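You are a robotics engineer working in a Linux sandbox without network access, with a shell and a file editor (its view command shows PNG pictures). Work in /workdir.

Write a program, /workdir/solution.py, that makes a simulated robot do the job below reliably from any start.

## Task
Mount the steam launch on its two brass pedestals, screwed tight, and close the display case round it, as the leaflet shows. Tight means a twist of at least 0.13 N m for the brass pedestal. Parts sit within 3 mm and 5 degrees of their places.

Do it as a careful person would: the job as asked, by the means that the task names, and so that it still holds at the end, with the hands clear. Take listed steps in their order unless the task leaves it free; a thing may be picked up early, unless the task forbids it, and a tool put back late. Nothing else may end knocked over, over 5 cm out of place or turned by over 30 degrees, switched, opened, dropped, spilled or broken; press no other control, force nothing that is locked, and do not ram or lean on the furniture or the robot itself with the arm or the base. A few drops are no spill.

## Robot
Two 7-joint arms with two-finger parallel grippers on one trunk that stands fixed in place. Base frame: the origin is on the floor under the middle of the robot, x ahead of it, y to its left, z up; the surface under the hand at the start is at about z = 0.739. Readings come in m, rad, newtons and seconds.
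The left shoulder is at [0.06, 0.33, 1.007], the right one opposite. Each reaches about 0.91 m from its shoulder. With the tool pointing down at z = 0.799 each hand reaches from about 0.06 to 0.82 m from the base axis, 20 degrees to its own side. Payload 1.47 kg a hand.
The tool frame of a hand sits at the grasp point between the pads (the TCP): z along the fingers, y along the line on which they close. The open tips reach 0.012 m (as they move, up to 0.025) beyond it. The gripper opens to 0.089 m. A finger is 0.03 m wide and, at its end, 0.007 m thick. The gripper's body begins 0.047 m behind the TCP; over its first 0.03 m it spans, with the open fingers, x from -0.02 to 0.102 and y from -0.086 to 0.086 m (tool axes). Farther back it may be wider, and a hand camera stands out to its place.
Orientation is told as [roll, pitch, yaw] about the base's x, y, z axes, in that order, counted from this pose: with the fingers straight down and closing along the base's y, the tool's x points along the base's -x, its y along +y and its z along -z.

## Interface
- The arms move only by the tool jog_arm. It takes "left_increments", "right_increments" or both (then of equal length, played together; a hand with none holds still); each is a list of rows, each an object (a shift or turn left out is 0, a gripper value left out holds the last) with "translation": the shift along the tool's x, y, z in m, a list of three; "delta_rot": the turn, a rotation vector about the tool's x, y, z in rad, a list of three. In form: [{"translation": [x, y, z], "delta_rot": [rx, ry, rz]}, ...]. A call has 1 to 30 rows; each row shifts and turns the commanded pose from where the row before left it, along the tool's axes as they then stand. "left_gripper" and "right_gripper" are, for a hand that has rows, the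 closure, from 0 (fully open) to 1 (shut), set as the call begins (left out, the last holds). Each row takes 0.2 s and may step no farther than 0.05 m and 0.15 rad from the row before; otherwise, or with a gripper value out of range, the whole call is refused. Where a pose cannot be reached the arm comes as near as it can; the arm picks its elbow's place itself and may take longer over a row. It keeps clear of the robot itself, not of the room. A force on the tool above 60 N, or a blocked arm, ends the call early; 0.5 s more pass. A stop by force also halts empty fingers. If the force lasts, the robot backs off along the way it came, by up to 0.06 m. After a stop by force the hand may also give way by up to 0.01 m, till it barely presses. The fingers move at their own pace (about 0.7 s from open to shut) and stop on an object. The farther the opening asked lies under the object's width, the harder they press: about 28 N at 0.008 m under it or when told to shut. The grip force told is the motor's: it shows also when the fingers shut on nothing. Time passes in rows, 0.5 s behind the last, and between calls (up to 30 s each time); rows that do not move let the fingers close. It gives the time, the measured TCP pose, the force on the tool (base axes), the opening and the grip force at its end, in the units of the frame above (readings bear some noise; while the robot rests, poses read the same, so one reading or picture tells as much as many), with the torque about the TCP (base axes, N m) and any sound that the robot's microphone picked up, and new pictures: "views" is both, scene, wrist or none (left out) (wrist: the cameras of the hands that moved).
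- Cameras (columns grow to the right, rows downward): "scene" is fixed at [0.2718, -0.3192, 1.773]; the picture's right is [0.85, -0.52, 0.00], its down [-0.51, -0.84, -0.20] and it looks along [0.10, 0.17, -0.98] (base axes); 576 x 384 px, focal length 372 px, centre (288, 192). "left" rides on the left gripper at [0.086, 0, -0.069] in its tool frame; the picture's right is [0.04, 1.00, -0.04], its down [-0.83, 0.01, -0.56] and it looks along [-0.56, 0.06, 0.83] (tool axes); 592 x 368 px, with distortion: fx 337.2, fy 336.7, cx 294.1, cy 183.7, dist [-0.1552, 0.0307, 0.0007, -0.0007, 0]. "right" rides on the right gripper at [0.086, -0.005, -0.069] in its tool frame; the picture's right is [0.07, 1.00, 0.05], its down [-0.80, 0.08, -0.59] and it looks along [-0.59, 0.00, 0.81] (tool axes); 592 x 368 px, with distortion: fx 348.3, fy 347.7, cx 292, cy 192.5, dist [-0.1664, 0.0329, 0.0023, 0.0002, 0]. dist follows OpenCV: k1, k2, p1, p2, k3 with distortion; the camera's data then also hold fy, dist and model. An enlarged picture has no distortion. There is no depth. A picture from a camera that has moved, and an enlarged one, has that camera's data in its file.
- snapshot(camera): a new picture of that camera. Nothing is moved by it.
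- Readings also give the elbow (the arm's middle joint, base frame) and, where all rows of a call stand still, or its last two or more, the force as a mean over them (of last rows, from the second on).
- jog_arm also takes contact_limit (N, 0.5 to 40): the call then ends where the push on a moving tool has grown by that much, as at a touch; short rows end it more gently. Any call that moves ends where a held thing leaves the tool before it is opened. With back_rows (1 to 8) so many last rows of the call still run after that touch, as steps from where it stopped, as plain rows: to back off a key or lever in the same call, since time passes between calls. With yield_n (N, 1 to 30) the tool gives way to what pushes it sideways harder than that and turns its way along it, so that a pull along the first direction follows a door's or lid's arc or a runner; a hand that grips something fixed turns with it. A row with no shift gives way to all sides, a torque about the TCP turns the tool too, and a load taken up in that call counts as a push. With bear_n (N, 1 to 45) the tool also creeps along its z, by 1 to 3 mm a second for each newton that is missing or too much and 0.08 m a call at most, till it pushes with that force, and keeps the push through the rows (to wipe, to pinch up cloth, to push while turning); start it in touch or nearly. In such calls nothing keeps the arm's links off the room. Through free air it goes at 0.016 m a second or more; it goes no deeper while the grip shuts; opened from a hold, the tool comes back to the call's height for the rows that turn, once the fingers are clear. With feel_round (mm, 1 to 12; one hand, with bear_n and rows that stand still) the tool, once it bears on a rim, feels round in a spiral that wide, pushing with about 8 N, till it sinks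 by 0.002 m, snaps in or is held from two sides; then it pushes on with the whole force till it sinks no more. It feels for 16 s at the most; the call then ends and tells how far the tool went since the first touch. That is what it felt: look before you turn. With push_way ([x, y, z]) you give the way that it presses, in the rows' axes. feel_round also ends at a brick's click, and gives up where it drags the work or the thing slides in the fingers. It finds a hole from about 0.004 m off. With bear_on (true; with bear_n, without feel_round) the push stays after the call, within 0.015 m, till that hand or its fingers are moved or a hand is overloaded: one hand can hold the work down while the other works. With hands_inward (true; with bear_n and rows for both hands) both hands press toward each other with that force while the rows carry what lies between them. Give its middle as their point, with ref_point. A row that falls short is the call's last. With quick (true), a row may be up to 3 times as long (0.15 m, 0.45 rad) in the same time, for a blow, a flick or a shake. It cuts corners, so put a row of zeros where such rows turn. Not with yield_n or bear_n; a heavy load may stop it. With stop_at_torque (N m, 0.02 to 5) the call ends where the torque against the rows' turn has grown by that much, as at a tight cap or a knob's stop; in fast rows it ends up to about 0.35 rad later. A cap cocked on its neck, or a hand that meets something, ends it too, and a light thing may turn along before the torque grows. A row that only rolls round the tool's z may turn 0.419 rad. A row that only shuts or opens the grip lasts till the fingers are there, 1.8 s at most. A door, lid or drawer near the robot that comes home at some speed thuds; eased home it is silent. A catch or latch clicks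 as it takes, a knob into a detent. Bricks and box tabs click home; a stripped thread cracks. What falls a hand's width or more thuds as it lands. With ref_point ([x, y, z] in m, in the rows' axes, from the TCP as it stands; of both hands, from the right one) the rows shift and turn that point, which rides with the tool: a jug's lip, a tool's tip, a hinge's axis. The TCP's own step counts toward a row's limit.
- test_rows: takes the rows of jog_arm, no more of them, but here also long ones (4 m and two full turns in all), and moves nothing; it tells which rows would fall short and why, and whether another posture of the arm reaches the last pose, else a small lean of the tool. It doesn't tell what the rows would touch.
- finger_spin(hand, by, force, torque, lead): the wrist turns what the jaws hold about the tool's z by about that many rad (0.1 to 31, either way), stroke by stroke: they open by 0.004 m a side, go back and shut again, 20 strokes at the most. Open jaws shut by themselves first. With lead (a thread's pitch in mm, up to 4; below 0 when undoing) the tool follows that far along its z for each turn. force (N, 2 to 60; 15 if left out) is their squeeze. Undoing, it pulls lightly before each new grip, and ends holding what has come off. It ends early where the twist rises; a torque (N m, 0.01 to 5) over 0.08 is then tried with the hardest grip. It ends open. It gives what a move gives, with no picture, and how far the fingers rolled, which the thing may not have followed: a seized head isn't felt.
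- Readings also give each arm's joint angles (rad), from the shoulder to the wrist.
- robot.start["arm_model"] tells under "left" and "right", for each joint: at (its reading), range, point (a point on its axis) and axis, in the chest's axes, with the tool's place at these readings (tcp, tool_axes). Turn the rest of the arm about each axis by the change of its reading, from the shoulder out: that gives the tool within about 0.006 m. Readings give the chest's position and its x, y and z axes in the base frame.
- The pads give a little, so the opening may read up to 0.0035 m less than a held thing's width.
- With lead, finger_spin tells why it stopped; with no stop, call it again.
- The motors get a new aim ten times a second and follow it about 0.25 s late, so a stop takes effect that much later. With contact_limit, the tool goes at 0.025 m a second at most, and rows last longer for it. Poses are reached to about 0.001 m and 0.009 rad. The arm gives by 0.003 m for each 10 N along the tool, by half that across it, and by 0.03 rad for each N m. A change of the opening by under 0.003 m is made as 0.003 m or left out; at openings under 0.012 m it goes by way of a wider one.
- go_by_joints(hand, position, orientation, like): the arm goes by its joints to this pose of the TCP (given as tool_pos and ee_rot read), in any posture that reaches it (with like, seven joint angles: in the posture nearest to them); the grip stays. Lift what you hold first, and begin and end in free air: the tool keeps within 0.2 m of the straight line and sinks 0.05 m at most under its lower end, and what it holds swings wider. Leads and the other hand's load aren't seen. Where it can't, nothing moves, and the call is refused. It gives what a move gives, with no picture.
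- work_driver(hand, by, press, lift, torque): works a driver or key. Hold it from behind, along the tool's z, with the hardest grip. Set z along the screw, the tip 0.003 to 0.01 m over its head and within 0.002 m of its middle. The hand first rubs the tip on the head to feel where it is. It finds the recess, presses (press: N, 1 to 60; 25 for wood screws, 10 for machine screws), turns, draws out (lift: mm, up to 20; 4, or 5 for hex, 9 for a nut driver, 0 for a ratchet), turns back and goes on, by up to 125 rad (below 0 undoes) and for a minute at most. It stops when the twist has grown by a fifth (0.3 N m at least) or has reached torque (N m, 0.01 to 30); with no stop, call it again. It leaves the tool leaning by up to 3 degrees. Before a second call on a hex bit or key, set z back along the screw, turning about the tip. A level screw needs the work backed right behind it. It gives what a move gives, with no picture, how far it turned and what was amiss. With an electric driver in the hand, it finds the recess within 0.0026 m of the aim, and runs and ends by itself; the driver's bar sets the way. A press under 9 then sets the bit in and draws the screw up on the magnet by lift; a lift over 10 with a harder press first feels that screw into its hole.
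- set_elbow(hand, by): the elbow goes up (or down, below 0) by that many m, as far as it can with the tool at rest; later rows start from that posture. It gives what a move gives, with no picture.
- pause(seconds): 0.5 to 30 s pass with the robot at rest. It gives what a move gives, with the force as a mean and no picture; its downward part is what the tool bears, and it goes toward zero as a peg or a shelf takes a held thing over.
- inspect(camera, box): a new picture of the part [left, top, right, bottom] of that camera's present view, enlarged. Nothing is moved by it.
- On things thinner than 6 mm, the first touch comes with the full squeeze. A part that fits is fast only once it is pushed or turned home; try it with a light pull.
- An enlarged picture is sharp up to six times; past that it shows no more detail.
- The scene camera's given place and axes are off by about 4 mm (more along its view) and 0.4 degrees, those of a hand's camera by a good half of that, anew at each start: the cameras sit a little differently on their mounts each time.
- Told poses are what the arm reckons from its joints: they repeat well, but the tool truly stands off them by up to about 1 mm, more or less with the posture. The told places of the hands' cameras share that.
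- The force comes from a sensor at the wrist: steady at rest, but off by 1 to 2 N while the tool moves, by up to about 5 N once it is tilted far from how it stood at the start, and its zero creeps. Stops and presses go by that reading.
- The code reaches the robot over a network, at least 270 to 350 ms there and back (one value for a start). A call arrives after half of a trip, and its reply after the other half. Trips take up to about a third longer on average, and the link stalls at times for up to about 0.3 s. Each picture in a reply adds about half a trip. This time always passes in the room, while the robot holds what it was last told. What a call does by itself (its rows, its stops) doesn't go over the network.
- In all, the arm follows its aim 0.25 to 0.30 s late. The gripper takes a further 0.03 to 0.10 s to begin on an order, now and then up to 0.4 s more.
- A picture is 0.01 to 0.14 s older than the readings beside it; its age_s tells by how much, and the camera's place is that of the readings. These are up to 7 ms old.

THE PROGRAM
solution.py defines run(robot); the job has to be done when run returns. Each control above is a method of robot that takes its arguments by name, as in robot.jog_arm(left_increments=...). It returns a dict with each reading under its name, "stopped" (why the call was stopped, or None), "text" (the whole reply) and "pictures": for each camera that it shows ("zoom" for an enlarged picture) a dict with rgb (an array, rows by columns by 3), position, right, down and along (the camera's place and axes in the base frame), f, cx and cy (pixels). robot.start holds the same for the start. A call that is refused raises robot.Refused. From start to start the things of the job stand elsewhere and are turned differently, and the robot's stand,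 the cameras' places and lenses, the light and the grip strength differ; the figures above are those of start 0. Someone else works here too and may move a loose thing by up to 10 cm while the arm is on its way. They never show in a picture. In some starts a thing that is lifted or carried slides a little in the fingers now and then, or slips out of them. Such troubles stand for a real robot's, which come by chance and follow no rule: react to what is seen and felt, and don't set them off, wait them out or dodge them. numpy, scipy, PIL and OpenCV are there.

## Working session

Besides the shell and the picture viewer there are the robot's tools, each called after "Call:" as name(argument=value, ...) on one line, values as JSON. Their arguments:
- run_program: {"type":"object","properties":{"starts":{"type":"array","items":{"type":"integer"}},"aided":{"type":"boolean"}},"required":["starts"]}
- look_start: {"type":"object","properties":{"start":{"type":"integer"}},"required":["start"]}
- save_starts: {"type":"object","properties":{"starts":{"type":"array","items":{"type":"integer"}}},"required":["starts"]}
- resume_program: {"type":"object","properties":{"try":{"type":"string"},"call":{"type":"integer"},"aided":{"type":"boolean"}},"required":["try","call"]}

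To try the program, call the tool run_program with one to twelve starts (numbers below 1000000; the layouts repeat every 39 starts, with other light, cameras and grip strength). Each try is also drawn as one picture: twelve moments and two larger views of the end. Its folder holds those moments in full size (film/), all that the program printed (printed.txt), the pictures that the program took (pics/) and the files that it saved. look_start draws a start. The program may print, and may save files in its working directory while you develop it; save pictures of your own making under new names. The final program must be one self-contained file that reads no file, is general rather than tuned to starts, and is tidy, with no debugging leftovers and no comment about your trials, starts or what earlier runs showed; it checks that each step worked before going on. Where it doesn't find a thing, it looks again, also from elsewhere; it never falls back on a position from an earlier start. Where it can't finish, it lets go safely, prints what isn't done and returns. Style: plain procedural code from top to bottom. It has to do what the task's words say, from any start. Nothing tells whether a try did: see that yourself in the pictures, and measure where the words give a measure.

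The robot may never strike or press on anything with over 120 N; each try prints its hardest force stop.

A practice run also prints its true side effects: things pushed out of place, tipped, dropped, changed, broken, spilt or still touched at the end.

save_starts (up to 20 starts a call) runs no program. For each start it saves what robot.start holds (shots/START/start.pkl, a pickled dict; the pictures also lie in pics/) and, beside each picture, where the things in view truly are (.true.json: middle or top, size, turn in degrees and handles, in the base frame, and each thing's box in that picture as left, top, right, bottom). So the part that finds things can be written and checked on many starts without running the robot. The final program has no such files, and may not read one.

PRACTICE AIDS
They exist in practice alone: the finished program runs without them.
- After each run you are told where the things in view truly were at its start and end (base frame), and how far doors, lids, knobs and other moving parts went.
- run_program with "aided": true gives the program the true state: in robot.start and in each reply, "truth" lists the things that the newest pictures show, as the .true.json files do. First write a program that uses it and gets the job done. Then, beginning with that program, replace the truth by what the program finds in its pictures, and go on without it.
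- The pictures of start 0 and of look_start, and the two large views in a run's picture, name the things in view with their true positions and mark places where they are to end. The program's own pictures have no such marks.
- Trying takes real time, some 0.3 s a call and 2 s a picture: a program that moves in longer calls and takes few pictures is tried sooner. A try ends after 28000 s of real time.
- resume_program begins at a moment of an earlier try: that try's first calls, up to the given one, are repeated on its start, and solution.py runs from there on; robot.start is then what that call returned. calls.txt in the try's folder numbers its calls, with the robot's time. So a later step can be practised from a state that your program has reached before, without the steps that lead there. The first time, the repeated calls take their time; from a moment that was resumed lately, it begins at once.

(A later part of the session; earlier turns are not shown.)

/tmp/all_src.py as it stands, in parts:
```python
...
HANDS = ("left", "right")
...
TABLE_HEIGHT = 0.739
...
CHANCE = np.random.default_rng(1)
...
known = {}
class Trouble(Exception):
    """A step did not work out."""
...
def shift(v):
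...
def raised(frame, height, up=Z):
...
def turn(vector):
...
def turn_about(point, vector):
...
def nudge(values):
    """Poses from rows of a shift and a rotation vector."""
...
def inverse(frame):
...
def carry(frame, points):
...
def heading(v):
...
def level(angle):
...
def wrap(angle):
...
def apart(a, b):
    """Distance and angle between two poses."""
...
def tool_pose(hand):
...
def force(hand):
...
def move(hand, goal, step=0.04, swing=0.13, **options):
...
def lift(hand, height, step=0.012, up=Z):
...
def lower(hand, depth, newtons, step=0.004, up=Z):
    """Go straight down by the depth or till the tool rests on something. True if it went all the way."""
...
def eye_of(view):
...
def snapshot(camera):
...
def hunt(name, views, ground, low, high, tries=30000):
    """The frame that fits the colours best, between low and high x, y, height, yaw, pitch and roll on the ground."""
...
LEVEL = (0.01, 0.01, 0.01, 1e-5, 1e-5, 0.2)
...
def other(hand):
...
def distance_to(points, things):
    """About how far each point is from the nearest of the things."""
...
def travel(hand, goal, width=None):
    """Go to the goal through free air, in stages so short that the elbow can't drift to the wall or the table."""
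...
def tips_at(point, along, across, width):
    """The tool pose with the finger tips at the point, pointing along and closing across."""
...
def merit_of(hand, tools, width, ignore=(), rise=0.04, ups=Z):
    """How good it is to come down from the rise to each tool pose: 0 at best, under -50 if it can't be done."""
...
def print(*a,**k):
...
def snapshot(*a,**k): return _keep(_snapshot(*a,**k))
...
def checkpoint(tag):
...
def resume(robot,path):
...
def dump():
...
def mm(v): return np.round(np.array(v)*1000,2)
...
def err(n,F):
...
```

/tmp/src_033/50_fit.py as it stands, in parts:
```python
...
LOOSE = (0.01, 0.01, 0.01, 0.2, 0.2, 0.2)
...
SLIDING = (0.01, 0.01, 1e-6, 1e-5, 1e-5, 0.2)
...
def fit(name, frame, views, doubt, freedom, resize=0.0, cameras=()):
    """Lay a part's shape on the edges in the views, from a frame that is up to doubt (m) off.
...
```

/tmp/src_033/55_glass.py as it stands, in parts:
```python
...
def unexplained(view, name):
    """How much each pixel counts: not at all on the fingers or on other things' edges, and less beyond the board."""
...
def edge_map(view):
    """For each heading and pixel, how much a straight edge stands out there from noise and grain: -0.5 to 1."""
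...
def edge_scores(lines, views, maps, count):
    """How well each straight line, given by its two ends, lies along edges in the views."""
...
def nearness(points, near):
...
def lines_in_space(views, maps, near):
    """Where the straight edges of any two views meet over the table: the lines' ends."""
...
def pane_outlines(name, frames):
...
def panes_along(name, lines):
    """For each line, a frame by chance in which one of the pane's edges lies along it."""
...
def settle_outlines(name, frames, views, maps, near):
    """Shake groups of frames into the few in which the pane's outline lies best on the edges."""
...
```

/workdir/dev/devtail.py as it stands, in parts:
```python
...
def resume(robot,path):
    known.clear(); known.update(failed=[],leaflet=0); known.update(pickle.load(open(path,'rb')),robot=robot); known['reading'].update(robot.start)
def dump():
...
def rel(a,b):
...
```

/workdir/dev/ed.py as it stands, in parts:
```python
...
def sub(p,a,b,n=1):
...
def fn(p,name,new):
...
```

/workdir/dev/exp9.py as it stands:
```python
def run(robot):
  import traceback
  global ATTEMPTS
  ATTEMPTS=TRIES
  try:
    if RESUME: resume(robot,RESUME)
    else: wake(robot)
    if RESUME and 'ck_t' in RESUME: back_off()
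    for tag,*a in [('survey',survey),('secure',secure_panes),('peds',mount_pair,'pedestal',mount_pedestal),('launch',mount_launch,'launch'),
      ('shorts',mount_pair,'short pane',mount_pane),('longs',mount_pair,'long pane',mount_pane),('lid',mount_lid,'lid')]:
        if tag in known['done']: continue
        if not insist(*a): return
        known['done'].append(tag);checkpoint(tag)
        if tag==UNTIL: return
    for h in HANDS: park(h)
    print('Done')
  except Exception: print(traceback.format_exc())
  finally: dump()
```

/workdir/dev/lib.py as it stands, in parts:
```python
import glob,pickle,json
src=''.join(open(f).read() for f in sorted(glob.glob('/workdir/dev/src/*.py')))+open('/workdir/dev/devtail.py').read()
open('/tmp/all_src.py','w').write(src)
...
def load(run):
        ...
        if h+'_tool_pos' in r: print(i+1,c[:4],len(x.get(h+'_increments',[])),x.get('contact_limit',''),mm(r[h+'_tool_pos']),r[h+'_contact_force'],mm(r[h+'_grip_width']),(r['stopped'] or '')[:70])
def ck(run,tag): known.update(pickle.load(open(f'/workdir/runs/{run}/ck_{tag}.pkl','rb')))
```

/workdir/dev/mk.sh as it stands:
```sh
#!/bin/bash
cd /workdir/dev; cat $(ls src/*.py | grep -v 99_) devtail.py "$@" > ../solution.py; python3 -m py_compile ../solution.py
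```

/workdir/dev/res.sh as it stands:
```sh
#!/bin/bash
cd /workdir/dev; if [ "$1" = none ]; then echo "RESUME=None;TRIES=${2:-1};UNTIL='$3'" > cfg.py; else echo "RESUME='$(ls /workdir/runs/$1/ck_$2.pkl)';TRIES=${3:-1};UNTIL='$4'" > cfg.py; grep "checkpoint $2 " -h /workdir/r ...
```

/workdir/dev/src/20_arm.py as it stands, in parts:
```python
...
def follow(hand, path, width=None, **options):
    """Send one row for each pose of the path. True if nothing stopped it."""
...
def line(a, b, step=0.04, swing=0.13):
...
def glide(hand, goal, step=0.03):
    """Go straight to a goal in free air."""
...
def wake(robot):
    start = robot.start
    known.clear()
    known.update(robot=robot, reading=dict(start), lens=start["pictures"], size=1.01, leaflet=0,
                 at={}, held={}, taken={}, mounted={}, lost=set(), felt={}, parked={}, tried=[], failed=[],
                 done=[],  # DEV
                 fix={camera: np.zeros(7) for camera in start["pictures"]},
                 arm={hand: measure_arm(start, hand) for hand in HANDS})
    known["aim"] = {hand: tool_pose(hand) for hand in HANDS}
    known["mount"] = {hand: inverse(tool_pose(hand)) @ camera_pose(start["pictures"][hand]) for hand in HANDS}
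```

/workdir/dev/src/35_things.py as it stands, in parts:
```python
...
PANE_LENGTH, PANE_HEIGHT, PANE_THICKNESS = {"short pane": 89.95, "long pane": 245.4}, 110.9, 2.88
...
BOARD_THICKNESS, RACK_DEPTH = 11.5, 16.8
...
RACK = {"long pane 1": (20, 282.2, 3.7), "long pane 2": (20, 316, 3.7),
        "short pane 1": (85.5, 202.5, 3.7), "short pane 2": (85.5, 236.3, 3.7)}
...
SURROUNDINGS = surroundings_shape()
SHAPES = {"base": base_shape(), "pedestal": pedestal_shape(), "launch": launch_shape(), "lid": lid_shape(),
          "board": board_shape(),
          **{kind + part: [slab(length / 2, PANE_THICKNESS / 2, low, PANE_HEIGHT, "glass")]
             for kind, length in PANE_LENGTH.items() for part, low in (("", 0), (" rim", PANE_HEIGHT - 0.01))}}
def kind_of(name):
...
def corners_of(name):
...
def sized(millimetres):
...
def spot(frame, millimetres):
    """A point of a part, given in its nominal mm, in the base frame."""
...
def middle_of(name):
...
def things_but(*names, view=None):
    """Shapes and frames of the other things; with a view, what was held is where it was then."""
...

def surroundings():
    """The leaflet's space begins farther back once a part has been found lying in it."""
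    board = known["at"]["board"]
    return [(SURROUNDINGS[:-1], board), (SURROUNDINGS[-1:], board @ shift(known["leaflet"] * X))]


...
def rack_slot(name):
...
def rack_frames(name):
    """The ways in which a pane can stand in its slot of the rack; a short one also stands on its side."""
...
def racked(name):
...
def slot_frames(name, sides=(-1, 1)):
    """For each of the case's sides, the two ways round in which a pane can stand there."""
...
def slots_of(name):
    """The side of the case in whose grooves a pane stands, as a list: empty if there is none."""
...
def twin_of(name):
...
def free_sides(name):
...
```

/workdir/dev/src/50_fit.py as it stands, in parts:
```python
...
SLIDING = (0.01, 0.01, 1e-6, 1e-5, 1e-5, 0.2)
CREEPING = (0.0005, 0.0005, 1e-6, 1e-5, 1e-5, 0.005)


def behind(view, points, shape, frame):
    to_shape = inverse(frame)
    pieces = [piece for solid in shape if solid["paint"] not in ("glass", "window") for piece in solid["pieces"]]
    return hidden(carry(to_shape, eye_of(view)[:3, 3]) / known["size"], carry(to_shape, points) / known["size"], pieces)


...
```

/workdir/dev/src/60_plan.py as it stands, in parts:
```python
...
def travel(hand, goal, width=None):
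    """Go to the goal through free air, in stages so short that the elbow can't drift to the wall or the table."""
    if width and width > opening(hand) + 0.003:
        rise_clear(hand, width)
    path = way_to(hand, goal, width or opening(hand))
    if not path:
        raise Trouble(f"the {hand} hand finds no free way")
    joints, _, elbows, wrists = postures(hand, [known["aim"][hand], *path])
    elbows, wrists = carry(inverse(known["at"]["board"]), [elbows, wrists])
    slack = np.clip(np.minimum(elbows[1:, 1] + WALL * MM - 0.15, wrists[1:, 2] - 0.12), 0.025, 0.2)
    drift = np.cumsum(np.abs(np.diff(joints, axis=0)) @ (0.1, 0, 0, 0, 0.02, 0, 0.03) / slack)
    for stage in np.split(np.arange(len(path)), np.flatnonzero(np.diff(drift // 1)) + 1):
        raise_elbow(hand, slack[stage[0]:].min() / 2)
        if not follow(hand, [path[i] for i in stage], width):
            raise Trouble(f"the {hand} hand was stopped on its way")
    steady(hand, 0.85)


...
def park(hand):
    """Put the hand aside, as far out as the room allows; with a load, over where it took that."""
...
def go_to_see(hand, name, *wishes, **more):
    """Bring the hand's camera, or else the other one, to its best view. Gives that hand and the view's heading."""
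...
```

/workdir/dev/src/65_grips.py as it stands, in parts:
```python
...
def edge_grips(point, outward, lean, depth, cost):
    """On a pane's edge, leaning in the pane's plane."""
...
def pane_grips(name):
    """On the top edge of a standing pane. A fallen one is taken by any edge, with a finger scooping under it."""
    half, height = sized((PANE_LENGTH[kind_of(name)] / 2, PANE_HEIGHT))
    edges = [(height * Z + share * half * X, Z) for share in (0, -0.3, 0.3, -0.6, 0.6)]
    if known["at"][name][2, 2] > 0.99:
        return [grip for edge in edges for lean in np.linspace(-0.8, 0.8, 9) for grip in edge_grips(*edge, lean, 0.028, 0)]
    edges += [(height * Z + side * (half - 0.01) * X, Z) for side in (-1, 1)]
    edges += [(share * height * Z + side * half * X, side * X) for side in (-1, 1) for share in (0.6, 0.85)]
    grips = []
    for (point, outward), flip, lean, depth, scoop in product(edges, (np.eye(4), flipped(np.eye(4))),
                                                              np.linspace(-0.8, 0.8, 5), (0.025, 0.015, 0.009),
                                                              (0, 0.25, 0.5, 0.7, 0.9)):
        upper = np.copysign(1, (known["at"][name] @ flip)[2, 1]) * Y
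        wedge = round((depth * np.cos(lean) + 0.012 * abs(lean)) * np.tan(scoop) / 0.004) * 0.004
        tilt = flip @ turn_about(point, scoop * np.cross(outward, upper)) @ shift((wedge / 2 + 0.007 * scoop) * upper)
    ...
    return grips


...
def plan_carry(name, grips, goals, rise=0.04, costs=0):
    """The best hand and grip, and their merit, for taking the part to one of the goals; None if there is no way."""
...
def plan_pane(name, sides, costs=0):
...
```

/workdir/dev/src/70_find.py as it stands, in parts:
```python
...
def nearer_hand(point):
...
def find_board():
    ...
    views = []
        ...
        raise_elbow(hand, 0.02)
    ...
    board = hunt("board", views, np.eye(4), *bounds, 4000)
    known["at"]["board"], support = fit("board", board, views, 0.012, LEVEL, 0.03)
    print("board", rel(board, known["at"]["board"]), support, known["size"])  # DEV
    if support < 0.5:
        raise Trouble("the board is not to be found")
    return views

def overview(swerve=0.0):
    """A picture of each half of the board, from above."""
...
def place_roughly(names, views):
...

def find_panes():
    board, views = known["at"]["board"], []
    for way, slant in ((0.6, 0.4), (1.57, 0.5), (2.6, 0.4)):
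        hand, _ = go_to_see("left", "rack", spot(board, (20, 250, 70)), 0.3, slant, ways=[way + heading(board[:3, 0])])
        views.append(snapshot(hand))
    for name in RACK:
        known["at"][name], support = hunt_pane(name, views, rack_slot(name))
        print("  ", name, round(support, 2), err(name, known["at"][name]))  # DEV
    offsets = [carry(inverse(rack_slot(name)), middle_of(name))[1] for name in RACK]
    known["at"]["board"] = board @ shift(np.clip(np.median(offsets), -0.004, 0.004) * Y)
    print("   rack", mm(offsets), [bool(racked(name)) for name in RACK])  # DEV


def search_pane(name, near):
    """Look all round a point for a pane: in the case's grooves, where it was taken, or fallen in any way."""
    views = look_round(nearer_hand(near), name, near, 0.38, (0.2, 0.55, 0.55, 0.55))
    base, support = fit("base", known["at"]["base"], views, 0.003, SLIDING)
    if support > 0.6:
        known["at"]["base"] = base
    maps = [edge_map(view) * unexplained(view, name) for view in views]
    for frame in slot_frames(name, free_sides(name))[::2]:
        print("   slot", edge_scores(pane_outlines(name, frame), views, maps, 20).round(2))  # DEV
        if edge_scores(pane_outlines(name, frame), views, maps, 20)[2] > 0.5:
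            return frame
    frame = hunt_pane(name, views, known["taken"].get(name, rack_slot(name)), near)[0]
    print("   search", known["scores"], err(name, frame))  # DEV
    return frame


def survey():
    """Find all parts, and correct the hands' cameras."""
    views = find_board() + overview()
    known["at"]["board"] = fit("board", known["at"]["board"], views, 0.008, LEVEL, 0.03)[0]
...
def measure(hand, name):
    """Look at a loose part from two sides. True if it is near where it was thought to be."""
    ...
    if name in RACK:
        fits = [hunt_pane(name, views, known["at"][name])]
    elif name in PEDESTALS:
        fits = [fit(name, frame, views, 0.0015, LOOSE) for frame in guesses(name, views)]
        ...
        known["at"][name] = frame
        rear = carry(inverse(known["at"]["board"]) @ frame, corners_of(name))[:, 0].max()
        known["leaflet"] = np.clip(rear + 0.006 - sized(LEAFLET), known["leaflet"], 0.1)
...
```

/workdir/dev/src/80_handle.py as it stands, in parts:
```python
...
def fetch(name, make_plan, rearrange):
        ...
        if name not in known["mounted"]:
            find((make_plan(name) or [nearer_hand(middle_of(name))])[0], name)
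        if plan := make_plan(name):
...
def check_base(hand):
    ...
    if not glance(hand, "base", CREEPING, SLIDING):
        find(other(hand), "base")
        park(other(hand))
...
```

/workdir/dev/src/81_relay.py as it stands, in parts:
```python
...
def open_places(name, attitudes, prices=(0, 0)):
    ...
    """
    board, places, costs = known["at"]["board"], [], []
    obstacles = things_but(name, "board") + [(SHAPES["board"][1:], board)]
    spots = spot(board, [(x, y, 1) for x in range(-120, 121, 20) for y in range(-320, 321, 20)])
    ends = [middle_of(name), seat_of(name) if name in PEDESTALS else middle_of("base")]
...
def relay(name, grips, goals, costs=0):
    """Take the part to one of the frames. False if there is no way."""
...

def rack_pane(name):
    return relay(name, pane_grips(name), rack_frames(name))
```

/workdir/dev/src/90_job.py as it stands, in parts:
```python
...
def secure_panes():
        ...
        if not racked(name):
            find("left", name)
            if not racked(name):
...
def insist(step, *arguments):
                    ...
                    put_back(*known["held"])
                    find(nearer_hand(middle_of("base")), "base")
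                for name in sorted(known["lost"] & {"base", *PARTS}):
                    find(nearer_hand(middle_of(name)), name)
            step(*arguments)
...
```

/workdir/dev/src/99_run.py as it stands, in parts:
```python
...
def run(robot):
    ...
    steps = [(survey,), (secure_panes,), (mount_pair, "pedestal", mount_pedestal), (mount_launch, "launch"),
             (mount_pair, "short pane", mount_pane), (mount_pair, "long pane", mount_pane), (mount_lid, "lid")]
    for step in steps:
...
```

```bash
cd /workdir/dev && cp -r src /tmp/src_041 && cat ed.py && python3 - <<'E'
from ed import *
sub('src/50_fit.py','''    pieces = [piece for solid in shape if solid["paint"] not in ("glass", "window") for piece in solid["pieces"]]''',
'''    pieces = [piece for solid in shape if solid["paint"] not in HIDING_NOTHING for piece in solid["pieces"]]''')
sub('src/50_fit.py','''CREEPING = (0.0005, 0.0005, 1e-6, 1e-5, 1e-5, 0.005)
''','''CREEPING = (0.0005, 0.0005, 1e-6, 1e-5, 1e-5, 0.005)
HIDING_NOTHING = ("glass", "window", "felt")
''')
sub('src/35_things.py','''def surroundings():''','''def clutter(name):
    """All that stands on the felt, but for this part."""
    return things_but(name, "board") + [(SHAPES["board"][1:], known["at"]["board"])]


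def surroundings():''')
sub('src/81_relay.py','''    board, places, costs = known["at"]["board"], [], []
    obstacles = things_but(name, "board") + [(SHAPES["board"][1:], board)]
''','''    board, obstacles, places, costs = known["at"]["board"], clutter(name), [], []
''')
fn('src/55_glass.py','hunt_pane','''def lying_flat(middles, yaws):
    """For each middle and each yaw, the frame of a pane that lies on its face."""
    lying = turn(np.pi / 2 * X) @ shift(-sized(PANE_HEIGHT / 2) * Z)
    return shift(middles)[:, None] @ np.array([turn(yaw * Z) @ lying for yaw in yaws])


def seeds_about(name, frame):
    spread = (0.008, 0.006, 0.003, 0.05, 0.01, 10 / PANE_LENGTH[kind_of(name)])
    return frame @ nudge(CHANCE.normal(size=(60, 100, 6)) * spread)


def seeds_on_lines(name, views, maps, near):
    lines = np.concatenate([lines_in_space(views, maps, near), pane_outlines(name, known["at"][name])])
    lengths = np.minimum(np.linalg.norm(lines[:, 1] - lines[:, 0], axis=1), 0.07)
    scores = edge_scores(lines, views, maps, 12) * lengths ** 0.4 * nearness(lines.mean(1), near)
    return panes_along(name, np.repeat(lines[np.argsort(-scores)[:300]], 200, 0)).reshape(-1, 40, 4, 4)


def seeds_on_felt(name):
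    spots = spot(known["at"]["board"], [(x, y, 1.5) for x in range(-156, 157, 3) for y in range(-369, 370, 3)])
    return lying_flat(spots[distance_to(spots + 0.003 * Z, clutter(name)) > 0.035], np.arange(0, np.pi, 0.06))


def edge_maps(name, views):
    return [edge_map(view) * unexplained(view, name) for view in views]


def hunt_pane(name, views, near, *seeds):
    """The pane's likeliest frame that the seeds lead to, its share of edges seen, and how much they stand out."""
    maps = edge_maps(name, views)
    frames = [frame for groups in seeds for frame in settle_outlines(name, groups, views, maps, near)]
    fits = [fit(name, frame, views, 0.0015, LOOSE) for frame in (seeds[0][0, 0], *frames)]
    fits = [(frame, seen, edge_scores(pane_outlines(name, frame), views, maps, 20).mean()) for frame, seen in fits]
    known["scores"] = [(round(float(s), 2), round(float(e), 2)) for f, s, e in fits]  # DEV
    return max(fits, key=lambda found: sum(found[1:]))
''')
sub('src/55_glass.py','''    return frame @ nudge(CHANCE.normal(size=(60, 100, 6)) * spread)
''','''    return frame @ nudge(CHANCE.normal(size=(60, 100, 6)) * spread * np.sign(np.arange(100))[:, None])
''')
sub('src/70_find.py','''        known["at"][name], support = hunt_pane(name, views, rack_slot(name))
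        print("  ", name, round(support, 2), err(name, known["at"][name]))  # DEV''','''        known["at"][name] = hunt_pane(name, views, middle_of(name), seeds_about(name, rack_slot(name)))[0]
        print("  ", name, max(known["scores"], key=sum), err(name, known["at"][name]))  # DEV''')
fn('src/70_find.py','search_pane','''def search_pane(name, near):
    """Look all round a point for a pane. Gives its likely frames: in the case, fallen in any way, flat on the felt."""
    views = look_round(nearer_hand(near), name, near, 0.38, (0.2, 0.55, 0.55, 0.55))
    base, support = fit("base", known["at"]["base"], views, 0.003, SLIDING)
    if support > 0.6:
        known["at"]["base"] = base
    maps = edge_maps(name, views)
    for frame in slot_frames(name, free_sides(name))[::2]:
        if edge_scores(pane_outlines(name, frame), views, maps, 20)[2] > 0.5:
            return [frame]
    home = known["taken"].get(name, rack_slot(name))
    found = [hunt_pane(name, views, near, seeds_about(name, home), seeds_on_lines(name, views, maps, near)),
             hunt_pane(name, views, near, seeds_on_felt(name))]
    print("   search", [(round(float(s), 2), round(float(e), 2), err(name, f)) for f, s, e in found])  # DEV
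    return [one[0] for one in sorted(found, key=lambda one: -sum(one[1:]))]
''')
sub('src/70_find.py','''        fits = [hunt_pane(name, views, known["at"][name])]
''','''        frame, support, clearness = hunt_pane(name, views, middle_of(name), seeds_about(name, known["at"][name]))
        fits = [(frame, support + max(0, clearness - 0.5))]
''')
fn('src/70_find.py','find','''def sightings(name):
    """Frames in which a part may be: where it was, unless it is lost, then what searches from ever other sides find."""
    before, near = known["at"][name], np.r_[middle_of(name)[:2], known["at"]["board"][2, 3] + 0.03]
    way_back = (known["taken"].get(name, before)[:3, 3] - near) * (1, 1, 0)
    if name not in known["lost"]:
        known["lost"].add(name)
        yield before
    for share, stray in ((0.35, 0), (0.8, 0.04), (0, 0.1)):
        known["at"][name] = before
        if name in RACK:
            yield from search_pane(name, near + share * way_back + stray * level(CHANCE.uniform(0, 2 * np.pi)))
        else:
            place_roughly([name], overview(CHANCE.uniform(-0.3, 0.3)) + overview(CHANCE.uniform(0.8, 1.5)))
            yield known["at"][name]
    known["at"][name] = before


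def find(name, hand=None):
    """Measure a loose part; if it is no longer where it was, search for it."""
    for frame in sightings(name):
        known["at"][name] = frame
        if (name in RACK and slots_of(name)) or measure(hand or nearer_hand(middle_of(name)), name):
            known["lost"].remove(name)
            return
        hand = None
    raise Trouble(f"the {name} is not to be found")
''')
sub('src/80_handle.py','find((make_plan(name) or [nearer_hand(middle_of(name))])[0], name)','find(name, (make_plan(name) or [None])[0])')
sub('src/80_handle.py','find(other(hand), "base")','find("base", other(hand))')
sub('src/90_job.py','find("left", name)','find(name)')
sub('src/90_job.py','find(nearer_hand(middle_of("base")), "base")','find("base")')
sub('src/90_job.py','find(nearer_hand(middle_of(name)), name)','find(name)')
E
grep -n "find(" src/*.py; cat > searchtest.py <<'E'
import time
for run,c,n,vs,S,T in pickle.load(open('/tmp/searchset.pkl','rb')):
    known.clear();known.update(S,at=vs[-1]['at'],reading={'truth':T});B=known['at']['board']
    T=[t for t in T if np.linalg.norm(t['centre']-middle_of(twin_of(n)))>.006]
    e=eye_of(vs[0])@turn(.1*X);near=e[:3,3]+e[:3,2]*(B[2,3]+.03-e[2,3])/e[2,2]
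    look_round=lambda *a:vs
    known['taken']={};t=time.time();print(run,c,end=' ');search_pane(n,near);print(round(time.time()-t))
E
./r < searchtest.py | paste - - - | sed 's/  */ /g'
```

```text
import re
def sub(p,a,b,n=1):
    p='/workdir/dev/'+p;s=open(p).read()
    assert a in s,(p,a[:60])
    open(p,'w').write(s.replace(a,b) if n==0 else s.replace(a,b,n))
def fn(p,name,new):
    p='/workdir/dev/'+p;s=open(p).read()
    lines=s.split('\n');i=[k for k,l in enumerate(lines) if l.startswith('def %s('%name)][0];j=i+1
    while j<len(lines) and (lines[j]=='' or lines[j][0]==' '): j+=1
    new=new.strip('\n').split('\n')+['',''] if new else []
    open(p,'w').write('\n'.join(lines[:i]+new+(lines[j:] or [''])))
src/70_find.py:231:def find(name, hand=None):
src/80_handle.py:75:            find(name, (make_plan(name) or [None])[0])
src/80_handle.py:136:        find("base", other(hand))
src/90_job.py:11:            find(name)
src/90_job.py:49:                    find("base")
src/90_job.py:51:                    find(name)
031_start18 404	 search [(0.86, 0.65, 'err [-0.1 1. -0.4]'), (0.51, 0.09, 'err [ 0.2 -92.6 -64.3]')]	13
031_start18 448	 search [(0.94, 0.72, 'err [-1.5 1.2 -0.9]'), (0.43, 0.18, 'err [-101.9 -31.8 -60.2]')]	12
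031_start18 512	 search [(0.83, 0.66, 'err [-0.5 0.4 1.2]'), (0.85, 0.66, 'err [-0.5 0.4 1.1]')]	13
034_start29 333	 search [(0.91, 0.5, 'err [ 0.6 0.2 -2.7]'), (0.65, 0.14, 'err [ 23.7 159. -28. ]')]	12
034_start31 335	 search [(0.9, 0.54, 'err [-0.4 -0.7 0.8]'), (0.39, 0.12, 'err [ 77.4 -91.8 -41. ]')]	12
036_start19 297	 search [(0.59, 0.5, 'err [ 132.9 -137. -6.1]'), (0.58, 0.26, 'err [ 0.7 -0.8 4.2]')]	10
036_start19 311	 search [(0.62, 0.52, 'err [ 138.7 -210.8 -5.4]'), (0.64, 0.28, 'err [ 0.7 -0.6 4.3]')]	10
036_start19 323	 search [(0.5, 0.09, 'err [ 12.4 -45. 20. ]'), (0.39, -0.01, 'err [ 31.8 -11. 8.6]')]	10
036_start19 336	 search [(0.53, 0.33, 'err [ 98.3 -125.8 78.9]'), (0.65, 0.28, 'err [ 0.4 -0.7 4.5]')]	10
036_start19 349	 search [(0.52, 0.37, 'err [ 121.8 -138.1 -18.6]'), (0.61, 0.34, 'err [ 0.6 -1.3 3.9]')]	10
036_start19 362	 search [(0.67, 0.4, 'err [ 0.1 -0.9 3.9]'), (0.67, 0.4, 'err [ 0.1 -0.9 3.8]')]	10
036_start24 314	 search [(0.89, 0.72, 'err [ 0.3 0. -0.6]'), (0.53, 0.36, 'err [ 83.9 47.1 -62.6]')]	10
041_start28 259	 search [(0.79, 0.05, 'err [-56.4 35.1 -0.2]'), (0.56, 0.26, 'err [ 0.1 -0.8 2. ]')]	10
```

```bash
cd /workdir/dev && cat > exp14.py <<'E'
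def run(robot):
  import traceback
  try:
    resume(robot,'/workdir/runs/041_start28/ck_tflat.pkl')
    n='short pane 1';h='left';B=known['at']['board']
    find(n);checkpoint('tfound')
    def show(s):
        snapshot(h)
        builtins.print(s,mm(carry(inverse(B),tool_pose(h)[:3,3])),force(h),known['reading'][h+'_wrist_torque'],[(mm(carry(inverse(B),t['centre'])).round(),t['yaw'],t.get('tilt')) for t in known['reading']['truth'] if t['name']=='short pane' and t['centre'][2]<.78])
    m=middle_of(n);w=.065
    F=known['at'][n]
    tools=[tips_at(m+.002*Z,-Z,level(heading(F[:3,2])+k*np.pi/2),w) for k in range(4)]
    mer=merit_of(h,tools,w,[n]);builtins.print(mer)
    tool=tools[mer.argmax()]
    travel(h,raised(tool,.03),w);show('over')
    lower(h,.035,3);show('down');checkpoint('tdown')
    a=known['aim'][h]
    move(h,shift(-.05*B[:3,0])@a,.005,bear_n=6);show('drag')
    known['aim'][h]=a=tool_pose(h)
    move(h,turn_about(a[:3,3],.4*Z)@a,.005,.05,bear_n=6);show('turn')
    known['aim'][h]=a=tool_pose(h)
    move(h,shift(-.04*B[:3,0])@turn_about(a[:3,3],.4*Z)@a,.005,.05,bear_n=6);show('both')
    known['aim'][h]=a=tool_pose(h)
    lift(h,.04);show('up')
  except Exception: print(traceback.format_exc())
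  finally: dump()
E
./mk.sh exp14.py
```

```text
(no output)
```

Call:
resume_program(try="041_start28", call=250, aided=true)

```text
start 28: the program ran to its end; ended at 699 s after 35 calls; force stops 0; side effects: none; picture: runs/042_start28/film.png
truly, at the start (base frame, m): display case base middle [0.571, 0.175, 0.821], turned -84.0 degrees; model steam launch middle [0.342, 0.21, 0.793], turned -68.0 degrees; display case lid middle [0.566, -0.128, 0.77], turned 43.0 degrees; long pane middle [0.449, 0.48, 0.814], turned 12.0 degrees; short pane middle [0.532, 0.414, 0.814], turned 12.0 degrees; long pane middle [0.456, 0.446, 0.814], turned 12.0 degrees; short pane middle [0.539, 0.382, 0.814], turned 12.0 degrees; brass pedestal middle [0.385, 0.03, 0.766], turned 34.0 degrees; brass pedestal middle [0.482, -0.013, 0.766], turned -49.0 degrees; display case project board middle [0.499, 0.163, 0.759], turned -78.0 degrees
truly, at the end (base frame, m): display case base middle [0.57, 0.182, 0.821], turned -85.0 degrees; long pane middle [0.449, 0.48, 0.814], turned 12.0 degrees; short pane middle [0.533, 0.414, 0.814], turned 12.0 degrees; long pane middle [0.457, 0.445, 0.814], turned 12.0 degrees; short pane middle [0.364, 0.325, 0.756], turned -5.0 degrees; display case project board middle [0.499, 0.163, 0.759], turned -78.0 degrees; display case leaflet middle [0.811, 0.269, 0.876], turned -77.0 degrees
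[-100. -100. -100. -100.]
over [ -6.58 185.59  56.62] [ 0.2 -1.8  4.7] [-0.05, -0.23, -0.05] [(array([ -8., 187.,   2.]), -50.0, 90)]
down [ -6.79 186.05  22.72] [-0.8 -0.8  6.2] [0.14, 0.07, -0.01] [(array([ -6., 187.,   2.]), -50.0, 90)]
drag [-54.94 186.38  22.42] [ 1.8 -0.2  7.1] [0.13, 0.11, -0.01] [(array([-54., 187.,   2.]), -50.0, 90)]
turn [-56.64 185.63  22.52] [-0.1 -2.7  6.1] [0.14, 0.04, -0.23] [(array([-57., 187.,   2.]), -28.0, 90)]
both [-95.22 186.62  22.82] [1.2 0.2 5.8] [0.13, 0.09, -0.03] [(array([-95., 187.,   2.]), -5.0, 90)]
up [-97.57 186.63  59.42] [ 0.  -0.5  0.2] [0.08, 0.0, -0.01] [(array([-98., 186.,   2.]), -5.0, 90)]
```

```bash
cd /workdir/dev && ./lg 042_start28; grep checkpoint ../runs/042_start28/log.txt
```

```text
259 search [(0.56, 0.35, 'err [0.4 -0.8 2.3]'), (0.56, 0.34, 'err [0.5 -0.8 2.6]')]
263 measure short pane 1 left 0.85 err [-0. -0.3 -0.1] -0.001
285 == checkpoint end call 285 t 698.6 cpu 14
263 == checkpoint tfound call 263 t 663.2 cpu 14
277 == checkpoint tdown call 277 t 687.2 cpu 14
285 == checkpoint end call 285 t 698.6 cpu 14
```

```bash
cd /workdir/dev && ./r <<'E'
o=[]
for run,c,n,vs,S,T in pickle.load(open('/tmp/paneset.pkl','rb')):
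    known.clear();known.update(S,at=vs[-1]['at'],leaflet=0)
    B=known['at']['board'];F,s=fit('board',B,vs,.002,(.002,.002,1e-6,1e-5,1e-5,.005))
    o.append('%s/%s:%.2f(%d)'%(run[9:],c,s,apart(B,F)[0]*1e3))
print(' '.join(o))
import re
for run in ('036_start24','036_start21','036_start27','036_start30','035_start15'):
    V,L=load(run);o=[]
    for l in open('/workdir/runs/%s/log.txt'%run):
        m=re.match(r'(\d+) (measure|confirm) (\w+)',l)
        if m:
            vs=[v for v in V if v['call']<=int(m[1])][-2:];known['at']=vs[-1]['at'];B=known['at']['board']
            F,s=fit('board',B,vs,.002,(.002,.002,1e-6,1e-5,1e-5,.005));o.append('%s%s:%.2f(%d)'%(m[2][0].upper(),m[3][:3],s,apart(B,F)[0]*1e3))
    print(run,' '.join(o))
E
```

```text
20/63:0.72(0) 20/85:0.86(0) 9/61:0.55(1) 18/516:0.65(0) 18/520:0.62(1) 7/454:0.43(1) 25/305:0.68(0) 29/323:0.57(0) 29/337:0.62(1) 31/326:0.53(1) 31/339:0.68(1) 31/343:0.65(1) 31/347:0.59(1) 31/351:0.58(2) 31/355:0.65(2) 31/359:0.65(1) 31/363:0.67(1) 31/367:0.67(1) 23/78:0.75(1) 8/319:0.57(0) 19/68:0.68(0) 19/278:0.60(1) 19/302:0.86(1) 19/315:0.86(1) 19/327:0.76(1) 19/340:0.80(1) 19/353:0.71(2) 19/366:0.60(2) 19/402:0.53(1) 19/406:0.62(2) 19/410:0.62(2) 19/414:0.64(2) 24/265:0.40(1) 24/301:0.43(4) 24/305:0.42(4) 24/318:0.52(2) 24/322:0.50(5) 24/326:0.54(2) 24/330:0.53(5) 24/334:0.54(2) 24/338:0.57(5) 24/342:0.52(5) 28/273:0.64(1) 28/264:0.73(0)
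036_start24 Mped:1.00(0) Mped:0.76(1) Mped:1.00(2) Mped:0.00(0) Mlau:0.77(1) Clau:0.73(1) Msho:0.49(1) Msho:0.40(1) Msho:0.51(2) Csho:0.55(1) Msho:0.43(4) Msho:0.42(4) Msho:0.52(2) Msho:0.50(5) Msho:0.54(2) Msho:0.53(5) Msho:0.54(2) Msho:0.57(5) Msho:0.52(5)
036_start21 Mped:0.00(0) Mped:0.00(0) Mped:0.00(0) Mped:0.81(0) Mped:0.00(0) Mlau:0.89(1) Mlau:0.94(2) Mlau:0.94(2) Mlau:0.85(2) Clau:0.81(1) Msho:0.71(0) Csho:0.96(1) Msho:0.74(2) Csho:0.73(1) Mlon:0.86(1) Clon:0.95(1) Mlon:0.74(1) Clon:0.95(1) Mlid:0.96(0) Clid:0.94(1)
036_start27 Mped:1.00(0) Mped:0.73(0) Mped:0.00(0) Mped:1.00(0) Mlau:0.84(0) Clau:0.90(1) Msho:0.66(1) Csho:0.71(0) Msho:0.67(1) Csho:0.71(0) Mlon:0.79(1) Clon:0.93(0) Mlon:0.77(0) Clon:0.77(1) Mlid:0.85(0) Clid:0.95(0)
036_start30 Mped:0.85(2) Mped:0.85(0) Mped:0.00(0) Mped:0.00(0) Mlau:0.98(2) Clau:0.94(1) Msho:0.62(1) Csho:0.77(2) Msho:0.58(0) Csho:0.99(1) Mlon:0.77(1) Clon:0.94(1) Mlon:0.76(1) Clon:0.89(1) Mlid:0.96(0) Mlid:0.79(0) Mlid:0.77(0) Clid:0.95(0)
035_start15 Msho:0.66(1) Mped:1.00(0) Mped:1.00(0) Mped:0.75(0) Mped:1.00(0) Mped:1.00(1) Mlau:0.77(1) Mlau:0.80(0) Clau:0.87(0) Msho:0.66(1) Csho:0.74(1) Msho:0.61(1) Csho:0.84(0) Mlon:0.80(0) Clon:0.95(0) Mlon:0.79(0) Clon:0.89(0) Mlid:1.00(2) Clid:0.92(1)
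```

```bash
cd /workdir/dev && python3 - <<'E'
from ed import *
fn('src/35_things.py','surroundings','''def table_frame():
    """Where the board lay at first."""
    return inverse(known["pushed"]) @ known["at"]["board"]


def surroundings():
    """The leaflet's space begins farther back once a part has been found lying in it."""
    return [(SURROUNDINGS[:-1], table_frame()), (SURROUNDINGS[-1:], table_frame() @ shift(known["leaflet"] * X))]
''')
sub('src/20_arm.py','size=1.01, leaflet=0,','size=1.01, leaflet=0, pushed=np.eye(4),')
sub('devtail.py','known.update(failed=[],leaflet=0)','known.update(failed=[],leaflet=0,pushed=np.eye(4))')
sub('lib.py','failed=[],leaflet=0)','failed=[],leaflet=0,pushed=np.eye(4))')
sub('lib.py',"def ck(run,tag): known.update(","def ck(run,tag): known.update(pushed=np.eye(4)); known.update(")
sub('src/60_plan.py','carry(inverse(known["at"]["board"]), [elbows, wrists])','carry(inverse(table_frame()), [elbows, wrists])')
sub('src/70_find.py','carry(inverse(known["at"]["board"]) @ frame, corners_of(name))','carry(inverse(table_frame()) @ frame, corners_of(name))')
sub('src/70_find.py','fit("board", board, views, 0.012, LEVEL, 0.03)','fit("board", board, views, 0.012, SLIDING, 0.03)')
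fn('src/70_find.py','find_panes','''def find_panes():
    """Measure the panes that have not been out of the rack, and by them where its slots are."""
    board, views = known["at"]["board"], []
    for way, slant in ((0.6, 0.4), (1.57, 0.5), (2.6, 0.4)):
        hand, _ = go_to_see("left", "rack", spot(board, (20, 250, 70)), 0.3, slant, ways=[way + heading(board[:3, 0])])
        views.append(snapshot(hand))
    offsets = []
    for name in [name for name in RACK if name not in known["taken"]]:
        known["at"][name] = hunt_pane(name, views, rack_slot(name)[:3, 3], seeds_about(name, rack_slot(name)))[0]
        offsets.append(carry(inverse(rack_slot(name)), middle_of(name))[1])
        print("  ", name, max(known["scores"], key=sum), err(name, known["at"][name]))  # DEV
    known["at"]["board"] = board @ shift(np.clip(np.median(offsets or 0), -0.004, 0.004) * Y)
    print("   rack", mm(offsets), [bool(racked(name)) for name in RACK])  # DEV


def check_board():
    """See whether the board has been pushed, with all that stands on it."""
    before, views = known["at"]["board"], overview()
    bounds = [(0.1 * end, 0.1 * end, -sized(BOARD_THICKNESS), 0.2 * end, 0, 0) for end in (-1, 1)]
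    old, new = (fit("board", one, views, 0.006, SLIDING) for one in (before, hunt("board", views, before, *bounds, 4000)))
    board, support = new if new[1] > old[1] + 0.05 else old
    print("   board", round(old[1], 2), round(new[1], 2), rel(before, board))  # DEV
    if support > 0.5 and np.dot(apart(before, board), (1, 0.2)) > 0.009:
        push = board @ inverse(before)
        known["pushed"] = push @ known["pushed"]
        for frames in (known["at"], known["taken"]):
            frames.update({name: push @ frame for name, frame in frames.items()})
        known["at"].update({name: rack_slot(name) for name in RACK if name not in known["taken"]})
        place_roughly(["base"], views)
        find("base")
        find_panes()
''')
sub('src/70_find.py','''        fits = [(frame, support + max(0, clearness - 0.5))]
''','''        fits = [(bedded(name, frame), support + max(0, clearness - 0.5))]
''')
sub('src/55_glass.py','''def seeds_about(''','''def bedded(name, frame):
    """A pane that seems to lie nearly flat on the felt lies quite flat."""
    corners, height = pane_outlines(name, frame)[:, 0], known["at"]["board"][2, 3] + sized(PANE_THICKNESS / 2)
    if np.abs(corners[:, 2] - height).max() > 0.005:
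        return frame
    return lying_flat([(*corners.mean(0)[:2], height)], [heading(frame[:3, 0])])[0, 0]


def seeds_about(''')
sub('src/65_grips.py','''        return [grip for edge in edges for lean in np.linspace(-0.8, 0.8, 9) for grip in edge_grips(*edge, lean, 0.028, 0)]
''','''        return [grip for edge, lean, depth in product(edges, np.linspace(-0.8, 0.8, 9), (0.028, 0.019, 0.012))
                for grip in edge_grips(*edge, lean, depth, 0.112 / depth - 4)]
''')
fn('src/81_relay.py','rack_pane','''def ways_to_edge(name):
    """Level moves, step by step, that leave a lying pane jutting over the board's front edge; the best first."""
    frame, middle, board, ways = known["at"][name], middle_of(name), known["at"]["board"], []
    rim = np.linspace(*pane_outlines(name, frame).swapaxes(0, 1), 10).reshape(-1, 3) + 0.003 * Z
    rim = np.c_[rim, np.ones(len(rim))]
    wanted = np.minimum(distance_to(rim[:, :3], clutter(name)), 0.006)
    for aside, yaw in product((0, -0.025, 0.025, -0.06, 0.06, -0.1, 0.1), (0, -0.7, 0.7, 1.57)):
        end = carry(board, (sized(-146), carry(inverse(board), middle)[1] + aside, 0))
        last = np.r_[(end - middle)[:2], 0, 0, 0, wrap(2 * (yaw - heading((inverse(board) @ frame)[:3, 0]))) / 2]
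        bends = CHANCE.random((40, 1)) * last + CHANCE.normal(size=(40, 6)) * (0.02, 0.02, 0, 0, 0, 0.4)
        values = np.concatenate([np.linspace(0, bends, 7, axis=1), np.linspace(bends, last, 7, axis=1)[:, 1:]], 1)
        moves = shift(middle) @ nudge(values) @ shift(-middle)
        gaps = distance_to(np.einsum("wsij,pj->wspi", moves[..., :3, :], rim), clutter(name))
        snags = np.maximum(wanted - gaps, 0).max(2).sum(1)
        costs = 10 * snags + np.linalg.norm(np.diff(values, axis=1) * (1, 1, 0, 0, 0, 0.04), axis=2).sum(1)
        if snags[costs.argmin()] < 0.02:
            ways.append((costs.min(), moves[costs.argmin()]))
    return [way for _, way in sorted(ways, key=lambda way: way[0])]


def plan_dragging(name, way):
    """The hand, its opening and its pose for dragging a lying pane that way; None if it can't be taken from there."""
    frame, middle = known["at"][name], middle_of(name)
    known["at"][name] = way[-1] @ lying_flat([(*middle[:2], spot(known["at"]["board"], 1.5 * Z)[2])],
                                             [heading(frame[:3, 0])])[0, 0]
    worthwhile = plan_carry(name, pane_grips(name), rack_frames(name)) or plan_pane(name, free_sides(name))
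    known["at"][name] = frame
    points = middle + [frame[:3, :3] @ (x, 0, z) for x, z in product((0, -0.02, 0.02), repeat=2)]
    for width, hand in product((0.05, 0.03, 0.013) if worthwhile else (), HANDS):
        tools = np.array([tips_at(point + 0.002 * Z, -Z, level(yaw), width) for point in points
                          for yaw in np.arange(0, 6.2, 0.4)])
        merit = merit_of(hand, way[:, None] @ tools, width, [name]).reshape(len(way), -1).min(0)
        if merit.max() > -50:
            return hand, width, tools[np.argmax(merit - 20 * np.linalg.norm(tools[:, :2, 3] - middle[:2], axis=1))]
    return None


def drag_pane(name):
    """A pane that lies flat can't be pinched: draw it to the board's edge under the finger tips."""
    for way in ways_to_edge(name) if abs(known["at"][name][2, 1]) > 0.9 else ():
        if plan := plan_dragging(name, way):
            hand, width, tool = plan
            park(other(hand))
            travel(hand, raised(tool, 0.025), width)
            lower(hand, 0.035, 3)
            stages = way @ known["aim"][hand]
            follow(hand, [step for a, b in zip(stages, stages[1:]) for step in line(a, b, 0.007, 0.07)], bear_n=6)
            known["at"][name], known["aim"][hand] = way[-1] @ known["at"][name], tool_pose(hand)
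            print("   drag", hand, width, rel(stages[0], stages[-1]), rel(stages[-1], tool_pose(hand)), force(hand))  # DEV
            glide(hand, raised(tool_pose(hand), 0.04), 0.008)
            return True
    return False


def rack_pane(name):
    return relay(name, pane_grips(name), rack_frames(name)) or drag_pane(name)
''')
sub('src/90_job.py','''                for name in sorted(known["lost"]''','''                if attempt % 2 == 0 and not known["held"] and step is not survey:
                    check_board()
                for name in sorted(known["lost"]''')
sub('src/99_run.py','''             (mount_pair, "short pane", mount_pane), (mount_pair, "long pane", mount_pane), (mount_lid, "lid")]''',
'''             (check_board,), (mount_pair, "short pane", mount_pane), (mount_pair, "long pane", mount_pane),
             (mount_lid, "lid")]''')
sub('exp9.py',"      ('shorts',","      ('board',check_board),('shorts',")
E
./r <<'E'
import time
for run,tag in(('042_start28','tfound'),('036_start19','t402')):
    known.clear();ck(run,tag);n='short pane 1';B=known['at']['board']
    known['at'][n]=bedded(n,known['at'][n])
    t=time.time();W=ways_to_edge(n);print(len(W),time.time()-t)
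    for w in W[:3]:
        print([mm(carry(inverse(B)@m,middle_of(n))[:2]).round().tolist()+[round(heading((inverse(B)@m@known['at'][n])[:3,0]),2)] for m in w[::6]])
        t=time.time();p=plan_dragging(n,w);print(p and (p[0],p[1],mm(p[2][:3,3]-middle_of(n))),time.time()-t)
# first board fit
for run in ('036_start27','036_start19','036_start21','036_start24','036_start28','036_start30','035_start15','035_start8','034_start25','034_start29'):
    V,L=load(run);Bt,St=known['at']['board'],known['size'];o=[]
    for first in (LEVEL,SLIDING):
        known.update(size=1.01,at={'board':V[0]['at']['board']},fix={k:np.zeros(7) for k in known['fix']})
        b=hunt('board',V[:2],np.eye(4),(0.35, -0.25, TABLE_HEIGHT, -0.4, 0, 0), (0.65, 0.3, TABLE_HEIGHT, 0.4, 0, 0),4000)
        b,s1=fit('board',b,V[:2],.012,first,.03);b,s=fit('board',b,V[:4],.008,LEVEL,.03)
        o.append('%.2f %.2f %s %.3f'%(s1,s,mm((b-Bt)[:3,3]).round(),known['size']-St))
    print(run,o)
E
```

```text
16 1.511460542678833
[[-8.0, 187.0, np.float64(-1.09)], [-100.0, 193.0, np.float64(-0.88)], [-147.0, 187.0, np.float64(-0.7)]]
   plan short pane 1 [('left', -4.54, 3.53), ('left', -5.25, 4.19)]
('left', 0.05, array([ 12.8 , -15.37,  24.92])) 2.9522979259490967
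[[-8.0, 187.0, np.float64(-1.09)], [-123.0, 187.0, np.float64(-1.64)], [-147.0, 187.0, np.float64(-1.57)]]
   plan short pane 1 []
   plan short pane 1 [('right', -8.63, 4.57), ('right', -8.9, 4.07)]
('left', 0.05, array([ 0.  ,  0.  , 24.92])) 4.848854064941406
[[-8.0, 187.0, np.float64(-1.09)], [-37.0, 189.0, np.float64(-1.09)], [-147.0, 212.0, np.float64(-0.7)]]
   plan short pane 1 [('left', -4.76, 3.53), ('left', -5.6, 4.19)]
('left', 0.05, array([ 12.8 , -15.37,  24.92])) 2.7966995239257812
16 1.5497016906738281
[[9.0, 191.0, np.float64(-3.07)], [-125.0, 194.0, np.float64(3.1)], [-154.0, 191.0, np.float64(-3.14)]]
   plan short pane 1 [('left', -4.76, 3.87), ('left', -5.16, 4.37), ('right', -5.65, 4.1)]
('left', 0.05, array([ 0.  ,  0.  , 24.92])) 3.245718479156494
[[9.0, 191.0, np.float64(-3.07)], [-68.0, 205.0, np.float64(-3.01)], [-154.0, 216.0, np.float64(-3.14)]]
   plan short pane 1 [('left', -4.76, 3.87), ('left', -5.16, 4.37), ('right', -5.65, 4.1)]
('left', 0.05, array([19.37,  5.  , 24.92])) 3.0282928943634033
[[9.0, 191.0, np.float64(-3.07)], [-95.0, 199.0, np.float64(-2.81)], [-154.0, 191.0, np.float64(-2.44)]]
   plan short pane 1 [('left', -4.99, 4.1), ('left', -5.38, 4.6)]
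('left', 0.05, array([ 0.  ,  0.  , 24.92])) 3.041708469390869
036_start27 ['0.70 0.60 [  4. -12.  39.] -0.091', '0.69 0.71 [-1. -1. -0.] -0.000']
036_start19 ['0.83 0.72 [-1.  2. -3.] -0.001', '0.82 0.72 [-1.  2. -3.] -0.001']
036_start21 ['0.83 0.74 [-0.  1. -6.] 0.005', '0.66 0.72 [-0.  1. -5.] 0.004']
036_start24 ['0.91 0.88 [-0. -3.  2.] 0.001', '0.90 0.88 [-0. -3.  2.] 0.001']
036_start28 ['0.90 0.86 [-1.  1. -6.] 0.008', '0.87 0.86 [-1.  1. -6.] 0.008']
036_start30 ['0.90 0.88 [-1.  0. -6.] 0.012', '0.87 0.88 [-1.  0. -6.] 0.012']
035_start15 ['0.83 0.81 [ 0. -0. -2.] 0.001', '0.81 0.81 [ 0. -0. -2.] 0.001']
035_start8 ['0.85 0.77 [ 0. -0.  3.] -0.003', '0.77 0.77 [ 0. -0.  3.] -0.003']
034_start25 ['0.74 0.73 [-1. -4. -2.] 0.002', '0.74 0.73 [-1. -4. -2.] 0.002']
034_start29 ['0.65 0.57 [-2. -4. -6.] 0.008', '0.66 0.60 [-2. -3. -2.] 0.001']
```

```bash
cd /workdir/dev && python3 - <<'E'
from ed import *
sub('src/70_find.py','''    if support < 0.5:
        raise Trouble("the board is''','''    if support < 0.4:
        raise Trouble("the board is''')
E
./res.sh 041_start28 tflat 3 shorts
```

```text
250 == checkpoint tflat call 250 t 619.2 cpu 1
```

Call:
resume_program(try="041_start28", call=250, aided=true)

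```text
start 28: the program ran to its end; ended at 871 s after 115 calls; force stops 0; side effects: none; picture: runs/043_start28/film.png
truly, at the start (base frame, m): display case base middle [0.571, 0.175, 0.821], turned -84.0 degrees; model steam launch middle [0.342, 0.21, 0.793], turned -68.0 degrees; display case lid middle [0.566, -0.128, 0.77], turned 43.0 degrees; long pane middle [0.449, 0.48, 0.814], turned 12.0 degrees; short pane middle [0.532, 0.414, 0.814], turned 12.0 degrees; long pane middle [0.456, 0.446, 0.814], turned 12.0 degrees; short pane middle [0.539, 0.382, 0.814], turned 12.0 degrees; brass pedestal middle [0.385, 0.03, 0.766], turned 34.0 degrees; brass pedestal middle [0.482, -0.013, 0.766], turned -49.0 degrees; display case project board middle [0.499, 0.163, 0.759], turned -78.0 degrees
truly, at the end (base frame, m): display case base middle [0.571, 0.175, 0.821], turned -84.0 degrees; model steam launch middle [0.571, 0.175, 0.831], turned -84.0 degrees; display case lid middle [0.566, -0.128, 0.77], turned 43.0 degrees; long pane middle [0.449, 0.48, 0.814], turned 12.0 degrees; short pane middle [0.584, 0.048, 0.831], turned 6.0 degrees; long pane middle [0.457, 0.445, 0.814], turned 12.0 degrees; short pane middle [0.557, 0.303, 0.831], turned 6.0 degrees; brass pedestal middle [0.566, 0.218, 0.791], turned 10.0 degrees; brass pedestal middle [0.575, 0.132, 0.791], turned 87.0 degrees; display case project board middle [0.499, 0.163, 0.759], turned -78.0 degrees; display case leaflet middle [0.811, 0.269, 0.876], turned -77.0 degrees
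```

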